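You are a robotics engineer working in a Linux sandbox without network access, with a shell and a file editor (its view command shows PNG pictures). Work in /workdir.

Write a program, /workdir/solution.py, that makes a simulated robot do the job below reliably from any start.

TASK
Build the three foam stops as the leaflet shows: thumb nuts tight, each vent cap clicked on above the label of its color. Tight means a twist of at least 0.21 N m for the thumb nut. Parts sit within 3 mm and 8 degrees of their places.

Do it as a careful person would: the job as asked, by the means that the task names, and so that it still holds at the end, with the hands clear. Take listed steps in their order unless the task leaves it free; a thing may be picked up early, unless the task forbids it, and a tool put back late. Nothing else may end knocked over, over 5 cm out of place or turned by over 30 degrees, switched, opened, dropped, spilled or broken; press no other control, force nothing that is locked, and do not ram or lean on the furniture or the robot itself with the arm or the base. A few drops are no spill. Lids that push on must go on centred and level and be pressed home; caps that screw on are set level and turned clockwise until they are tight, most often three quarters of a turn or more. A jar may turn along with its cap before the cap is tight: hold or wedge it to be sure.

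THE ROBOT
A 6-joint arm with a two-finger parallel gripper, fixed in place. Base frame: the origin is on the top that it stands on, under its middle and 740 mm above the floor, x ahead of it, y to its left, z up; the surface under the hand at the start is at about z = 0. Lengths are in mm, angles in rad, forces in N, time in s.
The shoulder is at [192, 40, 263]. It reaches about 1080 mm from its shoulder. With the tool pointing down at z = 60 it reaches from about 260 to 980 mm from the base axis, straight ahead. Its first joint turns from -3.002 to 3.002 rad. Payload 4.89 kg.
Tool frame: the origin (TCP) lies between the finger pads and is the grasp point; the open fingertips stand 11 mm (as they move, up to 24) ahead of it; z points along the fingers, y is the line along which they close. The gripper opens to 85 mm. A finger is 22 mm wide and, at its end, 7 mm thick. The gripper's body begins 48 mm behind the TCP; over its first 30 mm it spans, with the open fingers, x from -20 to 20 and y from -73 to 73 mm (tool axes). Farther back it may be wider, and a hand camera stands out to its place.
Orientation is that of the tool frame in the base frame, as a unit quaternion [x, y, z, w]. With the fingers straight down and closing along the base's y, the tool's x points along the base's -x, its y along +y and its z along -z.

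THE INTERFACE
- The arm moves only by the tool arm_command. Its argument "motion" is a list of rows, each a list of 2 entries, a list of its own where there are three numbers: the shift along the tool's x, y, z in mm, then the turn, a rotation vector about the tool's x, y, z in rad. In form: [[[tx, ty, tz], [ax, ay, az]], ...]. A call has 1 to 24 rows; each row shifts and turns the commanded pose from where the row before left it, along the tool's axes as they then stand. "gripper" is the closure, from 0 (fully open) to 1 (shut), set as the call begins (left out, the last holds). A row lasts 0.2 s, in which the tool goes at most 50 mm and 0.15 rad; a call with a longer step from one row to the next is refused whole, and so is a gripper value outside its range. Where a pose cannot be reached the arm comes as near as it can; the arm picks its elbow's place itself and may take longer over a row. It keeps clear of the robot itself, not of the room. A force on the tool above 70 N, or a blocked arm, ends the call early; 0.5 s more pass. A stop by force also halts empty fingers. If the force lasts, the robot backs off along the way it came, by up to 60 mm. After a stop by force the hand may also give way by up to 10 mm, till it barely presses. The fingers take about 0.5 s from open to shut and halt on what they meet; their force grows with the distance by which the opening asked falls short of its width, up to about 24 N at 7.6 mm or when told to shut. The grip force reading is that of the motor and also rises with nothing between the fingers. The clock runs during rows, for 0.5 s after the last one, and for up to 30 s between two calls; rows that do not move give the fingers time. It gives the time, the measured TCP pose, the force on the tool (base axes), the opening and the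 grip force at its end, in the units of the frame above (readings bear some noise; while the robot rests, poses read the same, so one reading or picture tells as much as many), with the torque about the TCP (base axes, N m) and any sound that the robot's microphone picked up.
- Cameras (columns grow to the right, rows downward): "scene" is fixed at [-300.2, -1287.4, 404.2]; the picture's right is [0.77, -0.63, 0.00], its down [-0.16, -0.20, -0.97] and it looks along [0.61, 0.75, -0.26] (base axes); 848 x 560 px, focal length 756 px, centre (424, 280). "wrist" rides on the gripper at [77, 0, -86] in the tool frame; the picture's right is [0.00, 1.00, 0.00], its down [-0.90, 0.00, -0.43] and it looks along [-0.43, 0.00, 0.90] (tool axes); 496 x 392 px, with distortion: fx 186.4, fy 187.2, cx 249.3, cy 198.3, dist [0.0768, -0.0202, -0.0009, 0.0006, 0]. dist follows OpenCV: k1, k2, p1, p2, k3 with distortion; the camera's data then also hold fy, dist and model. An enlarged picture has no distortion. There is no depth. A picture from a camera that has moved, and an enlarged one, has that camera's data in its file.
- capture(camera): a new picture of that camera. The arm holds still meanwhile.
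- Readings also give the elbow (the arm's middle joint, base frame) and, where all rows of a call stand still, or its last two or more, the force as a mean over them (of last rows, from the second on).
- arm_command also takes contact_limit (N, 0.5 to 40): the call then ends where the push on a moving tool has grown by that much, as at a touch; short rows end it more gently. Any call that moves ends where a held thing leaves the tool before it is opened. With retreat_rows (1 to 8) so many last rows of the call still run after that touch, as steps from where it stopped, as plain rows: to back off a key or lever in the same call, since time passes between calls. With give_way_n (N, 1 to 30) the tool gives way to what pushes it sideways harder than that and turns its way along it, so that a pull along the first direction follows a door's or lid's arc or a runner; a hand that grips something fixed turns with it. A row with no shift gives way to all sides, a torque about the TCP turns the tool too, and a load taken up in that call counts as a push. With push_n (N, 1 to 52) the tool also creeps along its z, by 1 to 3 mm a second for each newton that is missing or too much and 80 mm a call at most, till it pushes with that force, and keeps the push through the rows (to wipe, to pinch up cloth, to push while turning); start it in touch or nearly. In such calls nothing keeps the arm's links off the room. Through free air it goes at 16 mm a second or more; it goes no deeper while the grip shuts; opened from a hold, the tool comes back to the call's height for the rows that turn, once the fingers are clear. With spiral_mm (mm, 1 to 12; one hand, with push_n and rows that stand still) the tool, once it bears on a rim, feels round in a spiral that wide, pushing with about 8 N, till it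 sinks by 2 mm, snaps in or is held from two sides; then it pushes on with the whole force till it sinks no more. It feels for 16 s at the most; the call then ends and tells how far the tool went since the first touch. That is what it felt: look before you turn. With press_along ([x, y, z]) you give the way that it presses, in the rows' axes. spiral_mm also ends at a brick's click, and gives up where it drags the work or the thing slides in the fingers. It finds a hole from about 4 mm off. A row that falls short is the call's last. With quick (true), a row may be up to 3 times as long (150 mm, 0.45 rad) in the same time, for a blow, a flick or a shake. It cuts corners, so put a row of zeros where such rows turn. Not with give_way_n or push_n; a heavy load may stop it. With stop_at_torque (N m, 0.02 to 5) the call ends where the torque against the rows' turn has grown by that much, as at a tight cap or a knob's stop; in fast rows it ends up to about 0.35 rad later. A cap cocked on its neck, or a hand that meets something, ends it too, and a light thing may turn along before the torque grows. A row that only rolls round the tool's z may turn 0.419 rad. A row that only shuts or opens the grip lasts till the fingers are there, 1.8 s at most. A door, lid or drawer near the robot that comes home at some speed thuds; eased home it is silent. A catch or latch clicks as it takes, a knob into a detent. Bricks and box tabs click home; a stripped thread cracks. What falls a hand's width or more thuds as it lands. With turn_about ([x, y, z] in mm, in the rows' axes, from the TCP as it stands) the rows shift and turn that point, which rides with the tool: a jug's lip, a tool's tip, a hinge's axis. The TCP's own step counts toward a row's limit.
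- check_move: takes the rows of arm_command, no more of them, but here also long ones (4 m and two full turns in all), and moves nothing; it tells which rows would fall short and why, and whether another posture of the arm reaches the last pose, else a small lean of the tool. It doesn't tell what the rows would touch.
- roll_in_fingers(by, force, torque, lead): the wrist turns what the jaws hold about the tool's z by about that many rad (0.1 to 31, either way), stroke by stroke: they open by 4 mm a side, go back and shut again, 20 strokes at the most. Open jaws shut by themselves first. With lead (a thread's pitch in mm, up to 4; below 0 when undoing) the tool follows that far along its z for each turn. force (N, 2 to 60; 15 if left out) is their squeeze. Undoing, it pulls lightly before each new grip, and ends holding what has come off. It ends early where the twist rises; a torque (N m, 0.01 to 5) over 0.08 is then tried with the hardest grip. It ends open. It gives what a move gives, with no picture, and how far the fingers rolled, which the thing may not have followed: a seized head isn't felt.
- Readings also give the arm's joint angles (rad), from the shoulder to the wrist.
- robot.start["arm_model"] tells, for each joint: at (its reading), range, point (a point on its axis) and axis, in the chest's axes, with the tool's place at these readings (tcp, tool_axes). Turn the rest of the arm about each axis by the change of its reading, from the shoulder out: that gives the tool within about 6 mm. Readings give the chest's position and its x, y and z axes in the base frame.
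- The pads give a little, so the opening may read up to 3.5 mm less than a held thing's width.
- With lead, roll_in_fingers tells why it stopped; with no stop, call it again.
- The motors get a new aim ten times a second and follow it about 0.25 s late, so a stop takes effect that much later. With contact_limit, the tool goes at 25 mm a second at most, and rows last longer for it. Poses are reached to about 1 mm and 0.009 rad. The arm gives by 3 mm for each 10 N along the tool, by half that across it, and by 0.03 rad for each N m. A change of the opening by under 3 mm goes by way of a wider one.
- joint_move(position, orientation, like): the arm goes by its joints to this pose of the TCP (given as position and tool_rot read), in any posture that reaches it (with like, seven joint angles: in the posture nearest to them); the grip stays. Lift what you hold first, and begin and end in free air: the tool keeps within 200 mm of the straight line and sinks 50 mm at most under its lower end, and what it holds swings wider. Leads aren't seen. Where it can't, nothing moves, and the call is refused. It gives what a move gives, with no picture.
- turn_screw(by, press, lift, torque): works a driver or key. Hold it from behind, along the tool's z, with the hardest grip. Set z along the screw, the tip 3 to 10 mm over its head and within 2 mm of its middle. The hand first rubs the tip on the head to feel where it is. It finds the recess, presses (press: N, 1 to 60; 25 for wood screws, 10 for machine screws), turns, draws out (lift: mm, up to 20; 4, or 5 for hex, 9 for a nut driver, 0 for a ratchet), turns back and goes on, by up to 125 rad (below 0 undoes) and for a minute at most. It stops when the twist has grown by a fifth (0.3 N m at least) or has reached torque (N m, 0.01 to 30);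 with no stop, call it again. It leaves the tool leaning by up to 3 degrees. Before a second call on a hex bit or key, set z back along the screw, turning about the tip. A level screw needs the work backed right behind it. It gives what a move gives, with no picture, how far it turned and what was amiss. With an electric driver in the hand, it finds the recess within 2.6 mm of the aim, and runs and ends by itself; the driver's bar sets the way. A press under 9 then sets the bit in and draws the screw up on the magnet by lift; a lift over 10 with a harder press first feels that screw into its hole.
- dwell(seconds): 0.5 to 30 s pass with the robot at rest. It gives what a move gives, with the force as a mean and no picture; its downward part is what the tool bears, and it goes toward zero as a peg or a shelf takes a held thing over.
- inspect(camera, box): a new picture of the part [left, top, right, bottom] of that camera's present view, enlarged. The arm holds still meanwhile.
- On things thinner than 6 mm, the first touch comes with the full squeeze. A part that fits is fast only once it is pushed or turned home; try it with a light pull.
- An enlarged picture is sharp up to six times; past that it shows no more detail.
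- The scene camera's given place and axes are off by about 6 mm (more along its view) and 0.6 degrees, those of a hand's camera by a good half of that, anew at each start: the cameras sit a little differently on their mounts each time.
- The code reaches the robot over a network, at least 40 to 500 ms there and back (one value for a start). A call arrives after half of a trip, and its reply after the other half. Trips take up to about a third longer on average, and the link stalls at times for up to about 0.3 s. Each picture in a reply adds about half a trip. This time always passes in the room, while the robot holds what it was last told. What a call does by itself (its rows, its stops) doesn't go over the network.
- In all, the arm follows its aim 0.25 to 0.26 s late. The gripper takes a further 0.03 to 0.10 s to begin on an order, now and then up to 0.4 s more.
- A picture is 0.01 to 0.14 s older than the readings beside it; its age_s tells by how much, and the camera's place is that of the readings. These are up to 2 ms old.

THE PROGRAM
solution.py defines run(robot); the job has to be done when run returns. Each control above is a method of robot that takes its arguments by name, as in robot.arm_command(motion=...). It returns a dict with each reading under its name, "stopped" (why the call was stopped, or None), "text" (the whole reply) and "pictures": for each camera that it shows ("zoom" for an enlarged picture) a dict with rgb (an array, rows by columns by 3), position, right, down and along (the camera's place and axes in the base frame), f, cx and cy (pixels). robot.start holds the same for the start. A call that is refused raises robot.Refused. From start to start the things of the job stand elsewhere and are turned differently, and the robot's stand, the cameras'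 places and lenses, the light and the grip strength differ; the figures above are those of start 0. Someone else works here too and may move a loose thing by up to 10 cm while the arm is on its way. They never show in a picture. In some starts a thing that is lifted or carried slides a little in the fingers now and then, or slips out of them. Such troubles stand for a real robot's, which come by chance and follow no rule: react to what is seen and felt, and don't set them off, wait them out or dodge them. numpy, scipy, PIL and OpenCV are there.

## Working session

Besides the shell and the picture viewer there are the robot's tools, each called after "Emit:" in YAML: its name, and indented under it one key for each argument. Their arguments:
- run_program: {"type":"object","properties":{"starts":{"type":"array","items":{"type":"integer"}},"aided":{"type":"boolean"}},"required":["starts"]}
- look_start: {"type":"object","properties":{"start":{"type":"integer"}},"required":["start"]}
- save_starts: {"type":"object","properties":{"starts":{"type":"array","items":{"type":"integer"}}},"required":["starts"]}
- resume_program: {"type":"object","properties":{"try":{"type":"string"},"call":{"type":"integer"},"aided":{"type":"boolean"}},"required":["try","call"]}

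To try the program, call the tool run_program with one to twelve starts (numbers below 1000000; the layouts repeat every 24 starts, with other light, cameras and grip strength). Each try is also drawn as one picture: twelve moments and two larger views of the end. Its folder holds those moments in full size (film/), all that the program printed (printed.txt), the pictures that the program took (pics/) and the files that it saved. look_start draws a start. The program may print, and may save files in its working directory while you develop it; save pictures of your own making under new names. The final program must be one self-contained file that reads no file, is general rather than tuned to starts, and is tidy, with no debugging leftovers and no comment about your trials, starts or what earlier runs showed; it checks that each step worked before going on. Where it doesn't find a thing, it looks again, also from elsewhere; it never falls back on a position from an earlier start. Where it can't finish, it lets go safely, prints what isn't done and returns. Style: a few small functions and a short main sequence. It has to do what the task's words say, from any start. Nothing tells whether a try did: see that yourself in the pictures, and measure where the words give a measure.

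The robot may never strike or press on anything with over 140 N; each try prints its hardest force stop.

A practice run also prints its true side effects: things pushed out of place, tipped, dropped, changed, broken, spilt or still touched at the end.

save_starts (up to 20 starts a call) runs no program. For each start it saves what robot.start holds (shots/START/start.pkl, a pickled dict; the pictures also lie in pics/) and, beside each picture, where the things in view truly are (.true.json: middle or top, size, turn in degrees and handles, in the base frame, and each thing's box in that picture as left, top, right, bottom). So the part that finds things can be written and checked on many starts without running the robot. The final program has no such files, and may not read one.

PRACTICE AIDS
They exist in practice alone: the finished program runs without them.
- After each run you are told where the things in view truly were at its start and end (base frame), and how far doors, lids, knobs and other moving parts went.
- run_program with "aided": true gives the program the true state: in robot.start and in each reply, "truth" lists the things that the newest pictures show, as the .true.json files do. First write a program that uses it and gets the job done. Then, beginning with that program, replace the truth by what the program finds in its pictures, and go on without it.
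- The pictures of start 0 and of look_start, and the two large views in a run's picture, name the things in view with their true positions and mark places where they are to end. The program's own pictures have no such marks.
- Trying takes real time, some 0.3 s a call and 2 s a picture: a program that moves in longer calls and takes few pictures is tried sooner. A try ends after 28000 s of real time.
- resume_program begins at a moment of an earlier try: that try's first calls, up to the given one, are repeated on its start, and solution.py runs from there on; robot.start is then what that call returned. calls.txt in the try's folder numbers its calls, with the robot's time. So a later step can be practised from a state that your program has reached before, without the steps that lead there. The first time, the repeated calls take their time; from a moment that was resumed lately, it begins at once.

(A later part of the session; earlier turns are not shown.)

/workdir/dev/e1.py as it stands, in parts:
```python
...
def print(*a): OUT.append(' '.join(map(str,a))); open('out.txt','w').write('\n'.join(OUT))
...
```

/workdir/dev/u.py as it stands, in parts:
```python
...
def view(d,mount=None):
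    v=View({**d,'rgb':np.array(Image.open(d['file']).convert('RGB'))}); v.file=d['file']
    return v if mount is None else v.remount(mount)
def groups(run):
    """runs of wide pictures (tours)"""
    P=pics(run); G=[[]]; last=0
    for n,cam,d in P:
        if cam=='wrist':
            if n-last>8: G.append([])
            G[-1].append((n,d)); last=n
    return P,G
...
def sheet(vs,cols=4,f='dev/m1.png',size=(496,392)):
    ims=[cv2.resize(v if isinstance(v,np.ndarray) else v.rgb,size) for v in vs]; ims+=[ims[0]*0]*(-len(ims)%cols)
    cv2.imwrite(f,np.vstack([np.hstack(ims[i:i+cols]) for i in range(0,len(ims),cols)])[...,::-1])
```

Emit:
run_program:
  starts: [22,67,236,61,288,54,33,262]

```text
start 22: the program ran to its end; ended at 1384 s after 701 calls; force stops 0; side effects: none; picture: runs/026_start22/film.png
truly, at the start (base frame, mm): chamber seal middle [382.0, -817.0, 18.0], turned -87.0 degrees; float middle [354.0, -565.0, 18.0], turned -112.0 degrees; sight tube middle [287.0, -302.0, 40.0], turned -107.0 degrees; chamber head middle [189.0, -924.0, 11.0], turned 158.0 degrees; chamber seal middle [386.0, -887.0, 18.0], turned -87.0 degrees; float middle [115.0, -407.0, 18.0], turned -45.0 degrees; sight tube middle [228.0, -212.0, 40.0], turned 3.0 degrees; chamber head middle [423.0, -514.0, 11.0], turned 117.0 degrees; chamber seal middle [389.0, -957.0, 18.0], turned -87.0 degrees; float middle [447.0, -441.0, 18.0], turned 166.0 degrees; sight tube middle [435.0, -267.0, 40.0], turned -170.0 degrees; chamber head middle [292.0, -783.0, 11.0], turned 131.0 degrees; thumb nut middle [390.0, -664.0, 7.0], turned -57.0 degrees; orange vent cap middle [455.0, -720.0, 10.0], turned -164.0 degrees; thumb nut middle [108.0, -531.0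, 7.0], turned -34.0 degrees; green vent cap middle [58.0, -434.0, 10.0], turned -92.0 degrees
truly, at the end (base frame, mm): chamber seal middle [255.0, -453.0, 40.0], turned -154.0 degrees; float middle [255.0, -649.0, 68.0], turned -109.0 degrees; sight tube middle [255.0, -649.0, 83.0], turned -115.0 degrees; chamber head middle [255.0, -649.0, 126.0], turned -152.0 degrees; chamber seal middle [255.0, -551.0, 40.0], turned -162.0 degrees; float middle [254.0, -451.0, 68.0], turned 30.0 degrees; sight tube middle [254.0, -453.0, 83.0], turned 3.0 degrees; chamber head middle [255.0, -453.0, 126.0], turned 107.0 degrees; chamber seal middle [255.0, -648.0, 40.0], turned 70.0 degrees; float middle [256.0, -550.0, 68.0], turned -149.0 degrees; sight tube middle [254.0, -550.0, 83.0], turned 160.0 degrees; chamber head middle [255.0, -550.0, 126.0], turned 135.0 degrees; thumb nut middle [255.0, -550.0, 143.0], turned -97.0 degrees; orange vent cap middle [255.0, -452.0, 166.0], turned 179.0 degrees; thumb nut middle [255.0, -452.0, 143.0], turned -51.0 degrees; green vent cap middle [255.0, -550.0, 166.0], turned -98.0 degrees
float, foam stop 3: the fingers missed it
head, foam stop 3: stopped in row 23: the held thing left the tool
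The three foam stops are built.

start 67: the program ran to its end; ended at 1201 s after 672 calls; force stops 0; side effects: none; picture: runs/026_start67/film.png
truly, at the start (base frame, mm): chamber seal middle [894.0, -250.0, 18.0], turned -41.0 degrees; float middle [479.0, 96.0, 18.0], turned -146.0 degrees; sight tube middle [423.0, 156.0, 40.0], turned -70.0 degrees; chamber head middle [585.0, -544.0, 11.0], turned -43.0 degrees; chamber seal middle [946.0, -297.0, 18.0], turned -41.0 degrees; float middle [598.0, 61.0, 18.0], turned 144.0 degrees; sight tube middle [648.0, -81.0, 40.0], turned -62.0 degrees; chamber head middle [755.0, -219.0, 11.0], turned 18.0 degrees; chamber seal middle [999.0, -343.0, 18.0], turned -41.0 degrees; float middle [516.0, 6.0, 18.0], turned 153.0 degrees; sight tube middle [316.0, -64.0, 40.0], turned 17.0 degrees; chamber head middle [1056.0, -126.0, 11.0], turned -82.0 degrees; thumb nut middle [749.0, -402.0, 7.0], turned 140.0 degrees; orange vent cap middle [453.0, -355.0, 10.0], turned 38.0 degrees; thumb nut middle [717.0, -336.0, 7.0], turned 128.0 degrees; green vent cap middle [594.0, -17.0, 10.0], turned -119.0 degrees
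truly, at the end (base frame, mm): chamber seal middle [500.0, -139.0, 40.0], turned -125.0 degrees; float middle [500.0, -139.0, 68.0], turned -118.0 degrees; sight tube middle [501.0, -139.0, 83.0], turned -108.0 degrees; chamber head middle [569.0, -209.0, 126.0], turned -21.0 degrees; chamber seal middle [569.0, -208.0, 40.0], turned -123.0 degrees; float middle [570.0, -208.0, 68.0], turned -133.0 degrees; sight tube middle [639.0, -277.0, 83.0], turned -77.0 degrees; chamber head middle [501.0, -139.0, 126.0], turned 9.0 degrees; chamber seal middle [638.0, -278.0, 40.0], turned 109.0 degrees; float middle [639.0, -278.0, 68.0], turned 23.0 degrees; sight tube middle [569.0, -208.0, 83.0], turned 25.0 degrees; chamber head middle [638.0, -277.0, 126.0], turned 32.0 degrees; thumb nut middle [569.0, -208.0, 143.0], turned 108.0 degrees; orange vent cap middle [500.0, -139.0, 166.0], turned 62.0 degrees; thumb nut middle [500.0, -139.0, 143.0], turned 130.0 degrees; green vent cap middle [569.0, -208.0, 166.0], turned -142.0 degrees
float, foam stop 2: the fingers missed it
The three foam stops are built.

start 236: the program ran to its end; ended at 1996 s after 874 calls; force stops 0; side effects: none; picture: runs/026_start236/film.png
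truly, at the start (base frame, mm): chamber seal middle [301.0, -739.0, 18.0], turned -97.0 degrees; float middle [240.0, -269.0, 18.0], turned -86.0 degrees; sight tube middle [388.0, -302.0, 40.0], turned 87.0 degrees; chamber head middle [87.0, -452.0, 11.0], turned 95.0 degrees; chamber seal middle [292.0, -808.0, 18.0], turned -97.0 degrees; float middle [413.0, -476.0, 18.0], turned 166.0 degrees; sight tube middle [29.0, -342.0, 40.0], turned 145.0 degrees; chamber head middle [327.0, -551.0, 11.0], turned 4.0 degrees; chamber seal middle [283.0, -878.0, 18.0], turned -97.0 degrees; float middle [440.0, -143.0, 18.0], turned 146.0 degrees; sight tube middle [426.0, -219.0, 40.0], turned 126.0 degrees; chamber head middle [-42.0, -665.0, 11.0], turned 68.0 degrees; thumb nut middle [147.0, -884.0, 7.0], turned 125.0 degrees; orange vent cap middle [165.0, -197.0, 10.0], turned 114.0 degrees; thumb nut middle [38.0, -621.0, 7.0], turned 32.0 degrees; green vent cap middle [334.0, -340.0, 10.0], turned 177.0 degrees
truly, at the end (base frame, mm): chamber seal middle [205.0, -402.0, 40.0], turned -8.0 degrees; float middle [206.0, -499.0, 68.0], turned -42.0 degrees; sight tube middle [206.0, -500.0, 83.0], turned -49.0 degrees; chamber head middle [205.0, -402.0, 126.0], turned 104.0 degrees; chamber seal middle [205.0, -501.0, 40.0], turned -157.0 degrees; float middle [205.0, -599.0, 68.0], turned -165.0 degrees; sight tube middle [205.0, -598.0, 83.0], turned 75.0 degrees; chamber head middle [205.0, -501.0, 126.0], turned -12.0 degrees; chamber seal middle [205.0, -598.0, 40.0], turned 144.0 degrees; float middle [206.0, -402.0, 68.0], turned 108.0 degrees; sight tube middle [205.0, -403.0, 83.0], turned 84.0 degrees; chamber head middle [205.0, -598.0, 126.0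], turned 14.0 degrees; thumb nut middle [205.0, -598.0, 143.0], turned 92.0 degrees; orange vent cap middle [205.0, -402.0, 166.0], turned 117.0 degrees; thumb nut middle [205.0, -402.0, 143.0], turned 9.0 degrees; green vent cap middle [205.0, -500.0, 166.0], turned 168.0 degrees
sight tube, foam stop 2: stopped in row 9: the held thing left the tool
head, foam stop 1: it did not go all the way on
head, foam stop 3: stopped in row 12: the held thing left the tool
head, foam stop 3: none was found
head, foam stop 3: a pose was out of reach
orange vent cap, foam stop 1: the fingers missed it
The three foam stops are built.

start 61: the program ran to its end; ended at 1958 s after 977 calls; force stops 0; side effects: none; picture: runs/026_start61/film.png
truly, at the start (base frame, mm): chamber seal middle [870.0, 413.0, 18.0], turned -10.0 degrees; float middle [464.0, 316.0, 18.0], turned 100.0 degrees; sight tube middle [501.0, 381.0, 40.0], turned -19.0 degrees; chamber head middle [630.0, 373.0, 11.0], turned -43.0 degrees; chamber seal middle [939.0, 401.0, 18.0], turned -10.0 degrees; float middle [331.0, 361.0, 18.0], turned 176.0 degrees; sight tube middle [395.0, 348.0, 40.0], turned -83.0 degrees; chamber head middle [866.0, 308.0, 11.0], turned 82.0 degrees; chamber seal middle [1008.0, 389.0, 18.0], turned -10.0 degrees; float middle [181.0, 514.0, 18.0], turned -42.0 degrees; sight tube middle [246.0, 127.0, 40.0], turned 87.0 degrees; chamber head middle [866.0, 581.0, 11.0], turned 10.0 degrees; thumb nut middle [755.0, 86.0, 7.0], turned -156.0 degrees; orange vent cap middle [401.0, 170.0, 10.0], turned -171.0 degrees; thumb nut middle [617.0, 112.0, 7.0], turned -8.0 degrees; green vent cap middle [572.0, 288.0, 10.0], turned -16.0 degrees
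truly, at the end (base frame, mm): chamber seal middle [502.0, 206.0, 40.0], turned -100.0 degrees; float middle [698.0, 206.0, 68.0], turned 82.0 degrees; sight tube middle [699.0, 206.0, 83.0], turned -42.0 degrees; chamber head middle [501.0, 205.0, 126.0], turned -57.0 degrees; chamber seal middle [600.0, 205.0, 40.0], turned -58.0 degrees; float middle [600.0, 206.0, 68.0], turned -148.0 degrees; sight tube middle [502.0, 204.0, 83.0], turned -105.0 degrees; chamber head middle [600.0, 205.0, 126.0], turned 75.0 degrees; chamber seal middle [698.0, 205.0, 40.0], turned 140.0 degrees; float middle [502.0, 206.0, 68.0], turned -35.0 degrees; sight tube middle [600.0, 205.0, 83.0], turned 95.0 degrees; chamber head middle [698.0, 205.0, 126.0], turned 123.0 degrees; thumb nut middle [698.0, 205.0, 143.0], turned -172.0 degrees; orange vent cap middle [502.0, 205.0, 166.0], turned -171.0 degrees; thumb nut middle [502.0, 205.0, 143.0], turned -123.0 degrees; green vent cap middle [600.0, 205.0, 166.0], turned -73.0 degrees
seal, foam stop 2: stopped in row 11: the held thing left the tool
seal, foam stop 2: stopped in row 1: the held thing left the tool
float, foam stop 2: the fingers missed it
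head, foam stop 3: the fingers met something beside it
red vent cap, foam stop 3: it slipped out of the fingers
The three foam stops are built.

start 288: the program ran to its end; ended at 1454 s after 714 calls; force stops 0; side effects: none; picture: runs/026_start288/film.png
truly, at the start (base frame, mm): chamber seal middle [321.0, -804.0, 18.0], turned -92.0 degrees; float middle [352.0, -558.0, 18.0], turned -156.0 degrees; sight tube middle [71.0, -526.0, 40.0], turned 137.0 degrees; chamber head middle [37.0, -684.0, 11.0], turned -155.0 degrees; chamber seal middle [319.0, -874.0, 18.0], turned -92.0 degrees; float middle [340.0, -421.0, 18.0], turned -112.0 degrees; sight tube middle [152.0, -265.0, 40.0], turned -145.0 degrees; chamber head middle [181.0, -818.0, 11.0], turned 111.0 degrees; chamber seal middle [317.0, -944.0, 18.0], turned -92.0 degrees; float middle [253.0, -91.0, 18.0], turned 5.0 degrees; sight tube middle [458.0, -177.0, 40.0], turned -85.0 degrees; chamber head middle [276.0, -694.0, 11.0], turned -177.0 degrees; thumb nut middle [351.0, -713.0, 7.0], turned -94.0 degrees; orange vent cap middle [230.0, -293.0, 10.0], turned 151.0 degrees; thumb nut middle [125.0, -611.0, 7.0], turned -95.0 degrees; green vent cap middle [437.0, -476.0, 10.0], turned 66.0 degrees
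truly, at the end (base frame, mm): chamber seal middle [205.0, -402.0, 40.0], turned -159.0 degrees; float middle [205.0, -597.0, 68.0], turned -171.0 degrees; sight tube middle [205.0, -598.0, 83.0], turned 152.0 degrees; chamber head middle [205.0, -403.0, 126.0], turned -138.0 degrees; chamber seal middle [206.0, -500.0, 40.0], turned -159.0 degrees; float middle [205.0, -499.0, 68.0], turned -59.0 degrees; sight tube middle [205.0, -501.0, 83.0], turned -138.0 degrees; chamber head middle [206.0, -598.0, 126.0], turned 106.0 degrees; chamber seal middle [205.0, -598.0, 40.0], turned 43.0 degrees; float middle [205.0, -403.0, 68.0], turned 49.0 degrees; sight tube middle [206.0, -402.0, 83.0], turned -131.0 degrees; chamber head middle [206.0, -500.0, 126.0], turned 175.0 degrees; thumb nut middle [205.0, -402.0, 143.0], turned -133.0 degrees; orange vent cap middle [205.0, -402.0, 166.0], turned 146.0 degrees; thumb nut middle [205.0, -598.0, 143.0], turned -33.0 degrees; green vent cap middle [205.0, -500.0, 166.0], turned -20.0 degrees
red vent cap, foam stop 3: stopped in row 14: the held thing left the tool
The three foam stops are built.

start 54: the program ran to its end; ended at 1144 s after 601 calls; force stops 0; side effects: none; picture: runs/026_start54/film.png
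truly, at the start (base frame, mm): chamber seal middle [645.0, -16.0, 18.0], turned -51.0 degrees; float middle [438.0, -229.0, 18.0], turned -154.0 degrees; sight tube middle [484.0, 70.0, 40.0], turned -144.0 degrees; chamber head middle [675.0, -272.0, 11.0], turned -12.0 degrees; chamber seal middle [689.0, -71.0, 18.0], turned -51.0 degrees; float middle [393.0, 200.0, 18.0], turned -53.0 degrees; sight tube middle [182.0, 123.0, 40.0], turned 56.0 degrees; chamber head middle [819.0, -320.0, 11.0], turned -31.0 degrees; chamber seal middle [733.0, -125.0, 18.0], turned -51.0 degrees; float middle [252.0, 82.0, 18.0], turned -95.0 degrees; sight tube middle [391.0, 308.0, 40.0], turned -1.0 degrees; chamber head middle [934.0, -145.0, 11.0], turned 134.0 degrees; thumb nut middle [606.0, -127.0, 7.0], turned 105.0 degrees; orange vent cap middle [493.0, 144.0, 10.0], turned 5.0 degrees; thumb nut middle [534.0, -3.0, 7.0], turned 127.0 degrees; green vent cap middle [359.0, 386.0, 10.0], turned 136.0 degrees
truly, at the end (base frame, mm): chamber seal middle [359.0, 2.0, 40.0], turned 16.0 degrees; float middle [497.0, -137.0, 68.0], turned -139.0 degrees; sight tube middle [428.0, -67.0, 83.0], turned -166.0 degrees; chamber head middle [359.0, 2.0, 126.0], turned 3.0 degrees; chamber seal middle [428.0, -67.0, 40.0], turned -13.0 degrees; float middle [428.0, -68.0, 68.0], turned -38.0 degrees; sight tube middle [497.0, -136.0, 83.0], turned 3.0 degrees; chamber head middle [497.0, -136.0, 126.0], turned -39.0 degrees; chamber seal middle [498.0, -136.0, 40.0], turned -67.0 degrees; float middle [359.0, 3.0, 68.0], turned -73.0 degrees; sight tube middle [359.0, 2.0, 83.0], turned -46.0 degrees; chamber head middle [428.0, -67.0, 126.0], turned 119.0 degrees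; thumb nut middle [428.0, -67.0, 143.0], turned 8.0 degrees; orange vent cap middle [359.0, 2.0, 166.0], turned -14.0 degrees; thumb nut middle [359.0, 2.0, 143.0], turned 90.0 degrees; green vent cap middle [428.0, -67.0, 166.0], turned 71.0 degrees
The three foam stops are built.

start 33: the program ran to its end; ended at 1354 s after 649 calls; force stops 0; side effects: none; picture: runs/026_start33/film.png
truly, at the start (base frame, mm): chamber seal middle [403.0, -603.0, 18.0], turned -68.0 degrees; float middle [112.0, -287.0, 18.0], turned -118.0 degrees; sight tube middle [51.0, -310.0, 40.0], turned 11.0 degrees; chamber head middle [451.0, -370.0, 11.0], turned -27.0 degrees; chamber seal middle [429.0, -668.0, 18.0], turned -68.0 degrees; float middle [255.0, -155.0, 18.0], turned 110.0 degrees; sight tube middle [367.0, -343.0, 40.0], turned 7.0 degrees; chamber head middle [319.0, -555.0, 11.0], turned -170.0 degrees; chamber seal middle [456.0, -733.0, 18.0], turned -68.0 degrees; float middle [426.0, -20.0, 18.0], turned 116.0 degrees; sight tube middle [419.0, -137.0, 40.0], turned 134.0 degrees; chamber head middle [572.0, -722.0, 11.0], turned -177.0 degrees; thumb nut middle [368.0, -417.0, 7.0], turned -133.0 degrees; orange vent cap middle [442.0, 28.0, 10.0], turned -15.0 degrees; thumb nut middle [91.0, -591.0, 7.0], turned -144.0 degrees; green vent cap middle [247.0, -38.0, 10.0], turned -42.0 degrees
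truly, at the end (base frame, mm): chamber seal middle [255.0, -252.0, 40.0], turned -14.0 degrees; float middle [254.0, -448.0, 68.0], turned -162.0 degrees; sight tube middle [254.0, -448.0, 83.0], turned -27.0 degrees; chamber head middle [256.0, -252.0, 126.0], turned -50.0 degrees; chamber seal middle [256.0, -350.0, 40.0], turned -8.0 degrees; float middle [256.0, -350.0, 68.0], turned 103.0 degrees; sight tube middle [255.0, -350.0, 83.0], turned -7.0 degrees; chamber head middle [255.0, -350.0, 126.0], turned -171.0 degrees; chamber seal middle [255.0, -448.0, 40.0], turned 60.0 degrees; float middle [256.0, -252.0, 68.0], turned 118.0 degrees; sight tube middle [256.0, -252.0, 83.0], turned 95.0 degrees; chamber head middle [255.0, -448.0, 126.0], turned 160.0 degrees; thumb nut middle [255.0, -252.0, 143.0], turned -169.0 degrees; orange vent cap middle [255.0, -252.0, 166.0], turned -75.0 degrees; thumb nut middle [255.0, -350.0, 143.0], turned -165.0 degrees; green vent cap middle [255.0, -350.0, 166.0], turned -71.0 degrees
head, foam stop 2: it is not where it was
The three foam stops are built.

start 262: the program ran to its end; ended at 1334 s after 700 calls; force stops 0; side effects: none; picture: runs/026_start262/film.png
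truly, at the start (base frame, mm): chamber seal middle [383.0, -817.0, 18.0], turned -87.0 degrees; float middle [354.0, -565.0, 18.0], turned -112.0 degrees; sight tube middle [287.0, -301.0, 40.0], turned -107.0 degrees; chamber head middle [189.0, -924.0, 11.0], turned 158.0 degrees; chamber seal middle [386.0, -887.0, 18.0], turned -87.0 degrees; float middle [115.0, -407.0, 18.0], turned -45.0 degrees; sight tube middle [228.0, -212.0, 40.0], turned 3.0 degrees; chamber head middle [424.0, -514.0, 11.0], turned 117.0 degrees; chamber seal middle [389.0, -957.0, 18.0], turned -87.0 degrees; float middle [447.0, -441.0, 18.0], turned 166.0 degrees; sight tube middle [435.0, -267.0, 40.0], turned -170.0 degrees; chamber head middle [292.0, -783.0, 11.0], turned 131.0 degrees; thumb nut middle [391.0, -664.0, 7.0], turned -57.0 degrees; orange vent cap middle [455.0, -720.0, 10.0], turned -164.0 degrees; thumb nut middle [108.0, -531.0, 7.0], turned -34.0 degrees; green vent cap middle [59.0, -434.0, 10.0], turned -92.0 degrees
truly, at the end (base frame, mm): chamber seal middle [255.0, -453.0, 40.0], turned -154.0 degrees; float middle [256.0, -648.0, 68.0], turned -119.0 degrees; sight tube middle [256.0, -648.0, 83.0], turned -116.0 degrees; chamber head middle [255.0, -648.0, 126.0], turned -30.0 degrees; chamber seal middle [255.0, -551.0, 40.0], turned -161.0 degrees; float middle [255.0, -451.0, 68.0], turned 38.0 degrees; sight tube middle [255.0, -451.0, 83.0], turned 3.0 degrees; chamber head middle [255.0, -452.0, 126.0], turned 103.0 degrees; chamber seal middle [255.0, -649.0, 40.0], turned 70.0 degrees; float middle [256.0, -551.0, 68.0], turned -127.0 degrees; sight tube middle [255.0, -550.0, 83.0], turned 160.0 degrees; chamber head middle [255.0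, -551.0, 126.0], turned 131.0 degrees; thumb nut middle [255.0, -550.0, 143.0], turned -100.0 degrees; orange vent cap middle [255.0, -452.0, 166.0], turned 179.0 degrees; thumb nut middle [255.0, -452.0, 143.0], turned -52.0 degrees; green vent cap middle [255.0, -550.0, 166.0], turned -85.0 degrees
thumb nut, foam stop 2: stopped in row 8: the held thing left the tool
thumb nut, foam stop 2: stopped in row 12: the held thing left the tool
The three foam stops are built.
```

```bash
cd /workdir; cp solution.py dev/clean_v3.py; ls runs/026_start22/film; cat > dev/ends.py <<'E'
import sys,glob,cv2,numpy as np
ims=[]
for d in sorted(glob.glob(f'runs/{sys.argv[1]}_start*'),key=lambda s:int(s.split('start')[-1])):
    im=cv2.imread(sorted(glob.glob(d+'/film/*.png'))[-1]); im=cv2.resize(im,(636,420),interpolation=cv2.INTER_AREA)
    cv2.putText(im,d.split('start')[-1],(6,30),0,1,(0,255,255),2); ims.append(im)
ims+=[ims[0]*0]*(-len(ims)%3)
cv2.imwrite('dev/m1.png',np.vstack([np.hstack(ims[i:i+3]) for i in range(0,len(ims),3)]))
E
python dev/ends.py 026
```

```text
00_0s.png
01_51s.png
02_86s.png
03_132s.png
04_188s.png
05_303s.png
06_481s.png
07_672s.png
08_892s.png
09_1043s.png
10_1223s.png
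11_1384s.png
```

View /workdir/dev/m1.png

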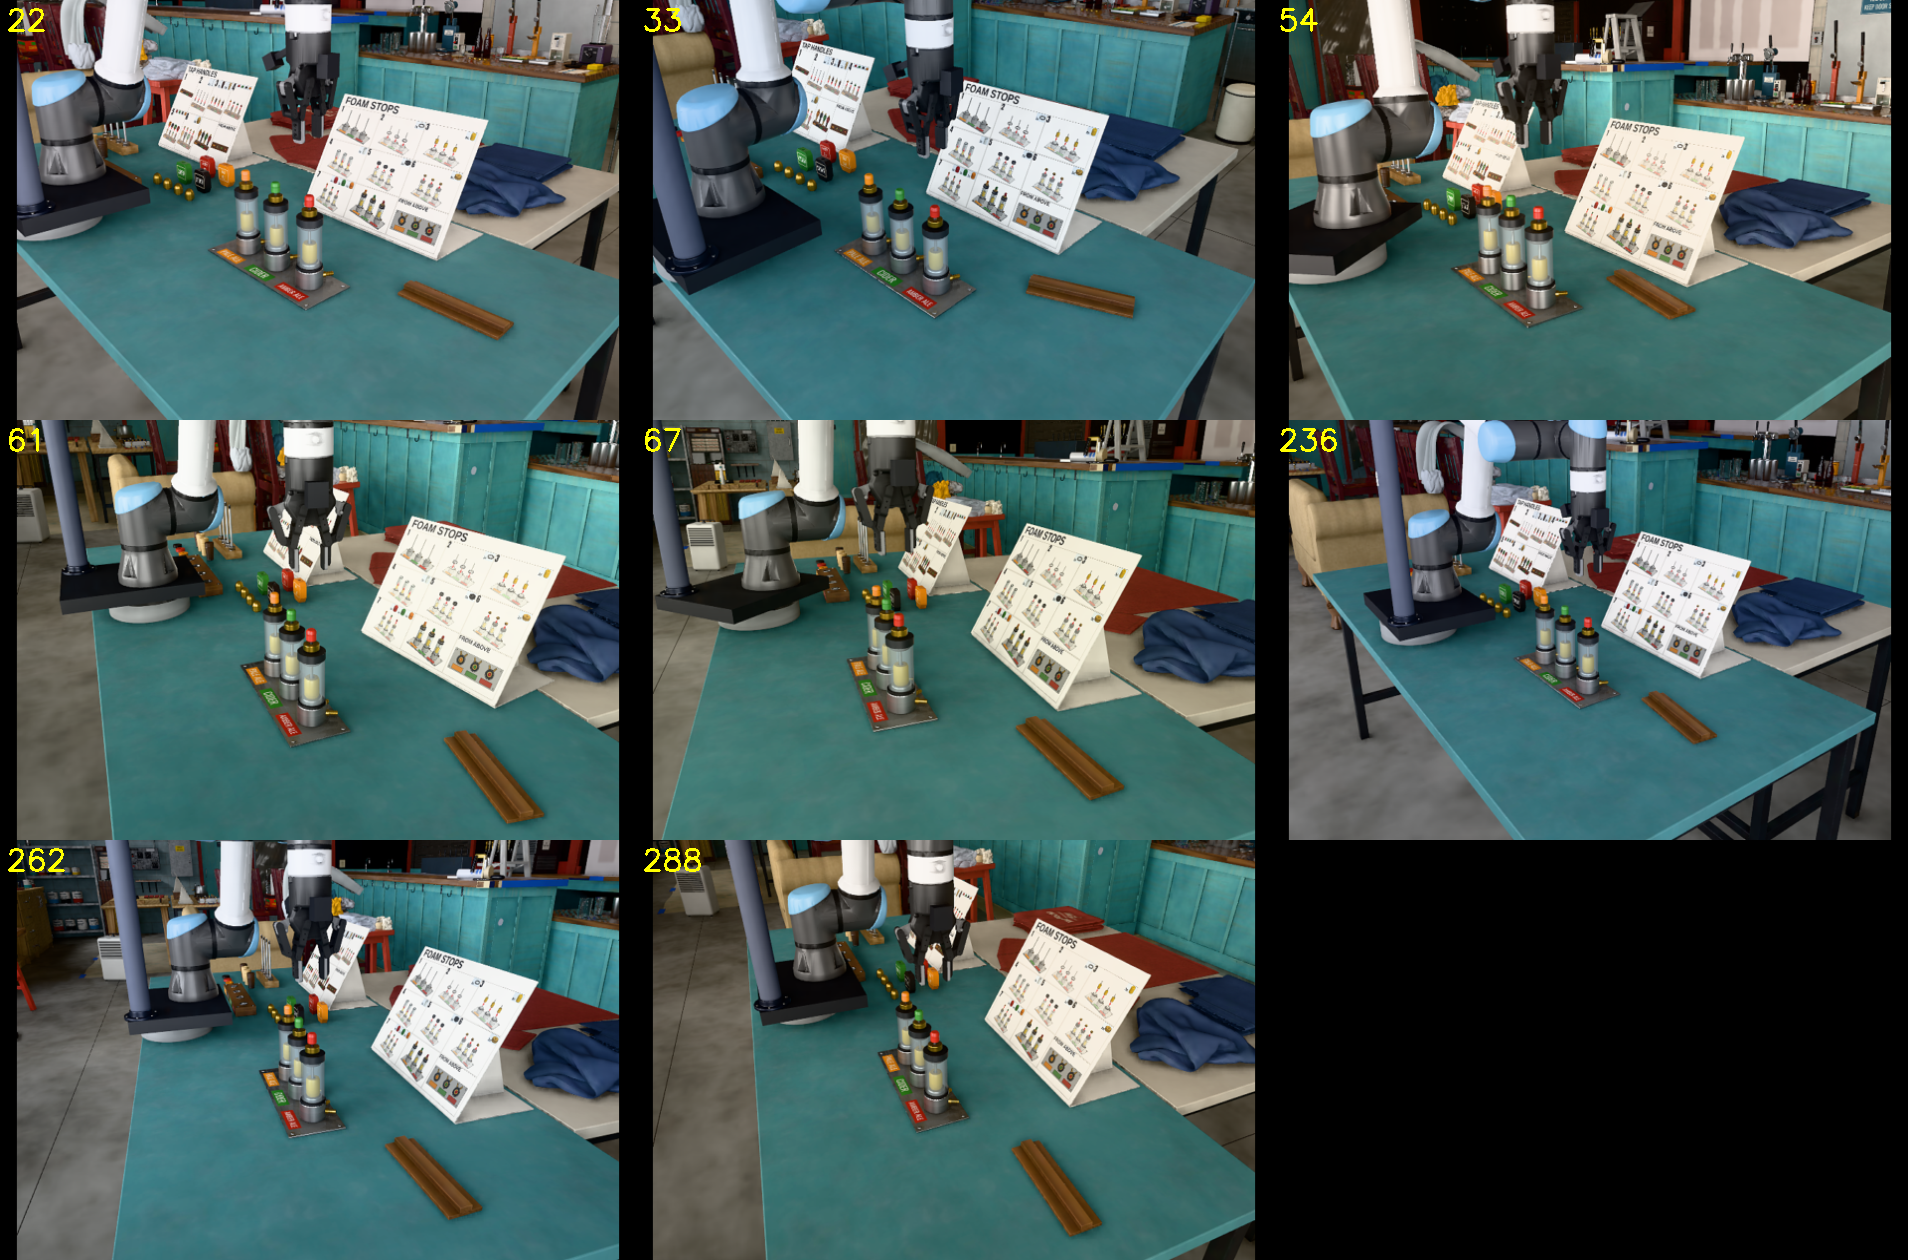

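```bash
cd /workdir; cat > dev/zooms.py <<'E'
import sys; sys.path.insert(0,'dev')
from u import *
run=sys.argv[1]; P,G=groups(run); G=[g for g in G if g]
print([(g[0][0],g[-1][0],len(g)) for g in G])
ims=[]
for g in G[1:]:
    if len(g)<8: continue
    before=[(n,d) for n,c,d in P if c=='zoom' and n<g[0][0]][-1:]
    after=[(n,d) for n,c,d in P if c=='zoom' and n>g[-1][0]][:5]
    for n,d in (before+after+[after[-1]]*6 if after else before*6)[:6]:
        v=view(d); r=v.axes@np.r_[(v.size/2-v.middle)/v.focal,1]; p=v.eye+r*(11-v.eye[2])/r[2]
        im=v.rgb.copy(); cv2.putText(im,'%d %.0f,%.0f'%(n,*p[:2]),(4,40),0,1.3,(255,255,0),3); ims.append(im)
sheet(ims,6,size=(248,196),f=sys.argv[2])
E
python dev/zooms.py 026_start236 dev/m1.png; python dev/zooms.py 026_start61 dev/m2.png
```

```text
[(0, 122, 33), (284, 320, 15), (446, 480, 15), (493, 527, 15), (541, 574, 15), (840, 874, 15)]
[(0, 120, 34), (167, 206, 16), (231, 268, 16), (404, 441, 16), (585, 621, 16), (957, 993, 16)]
```

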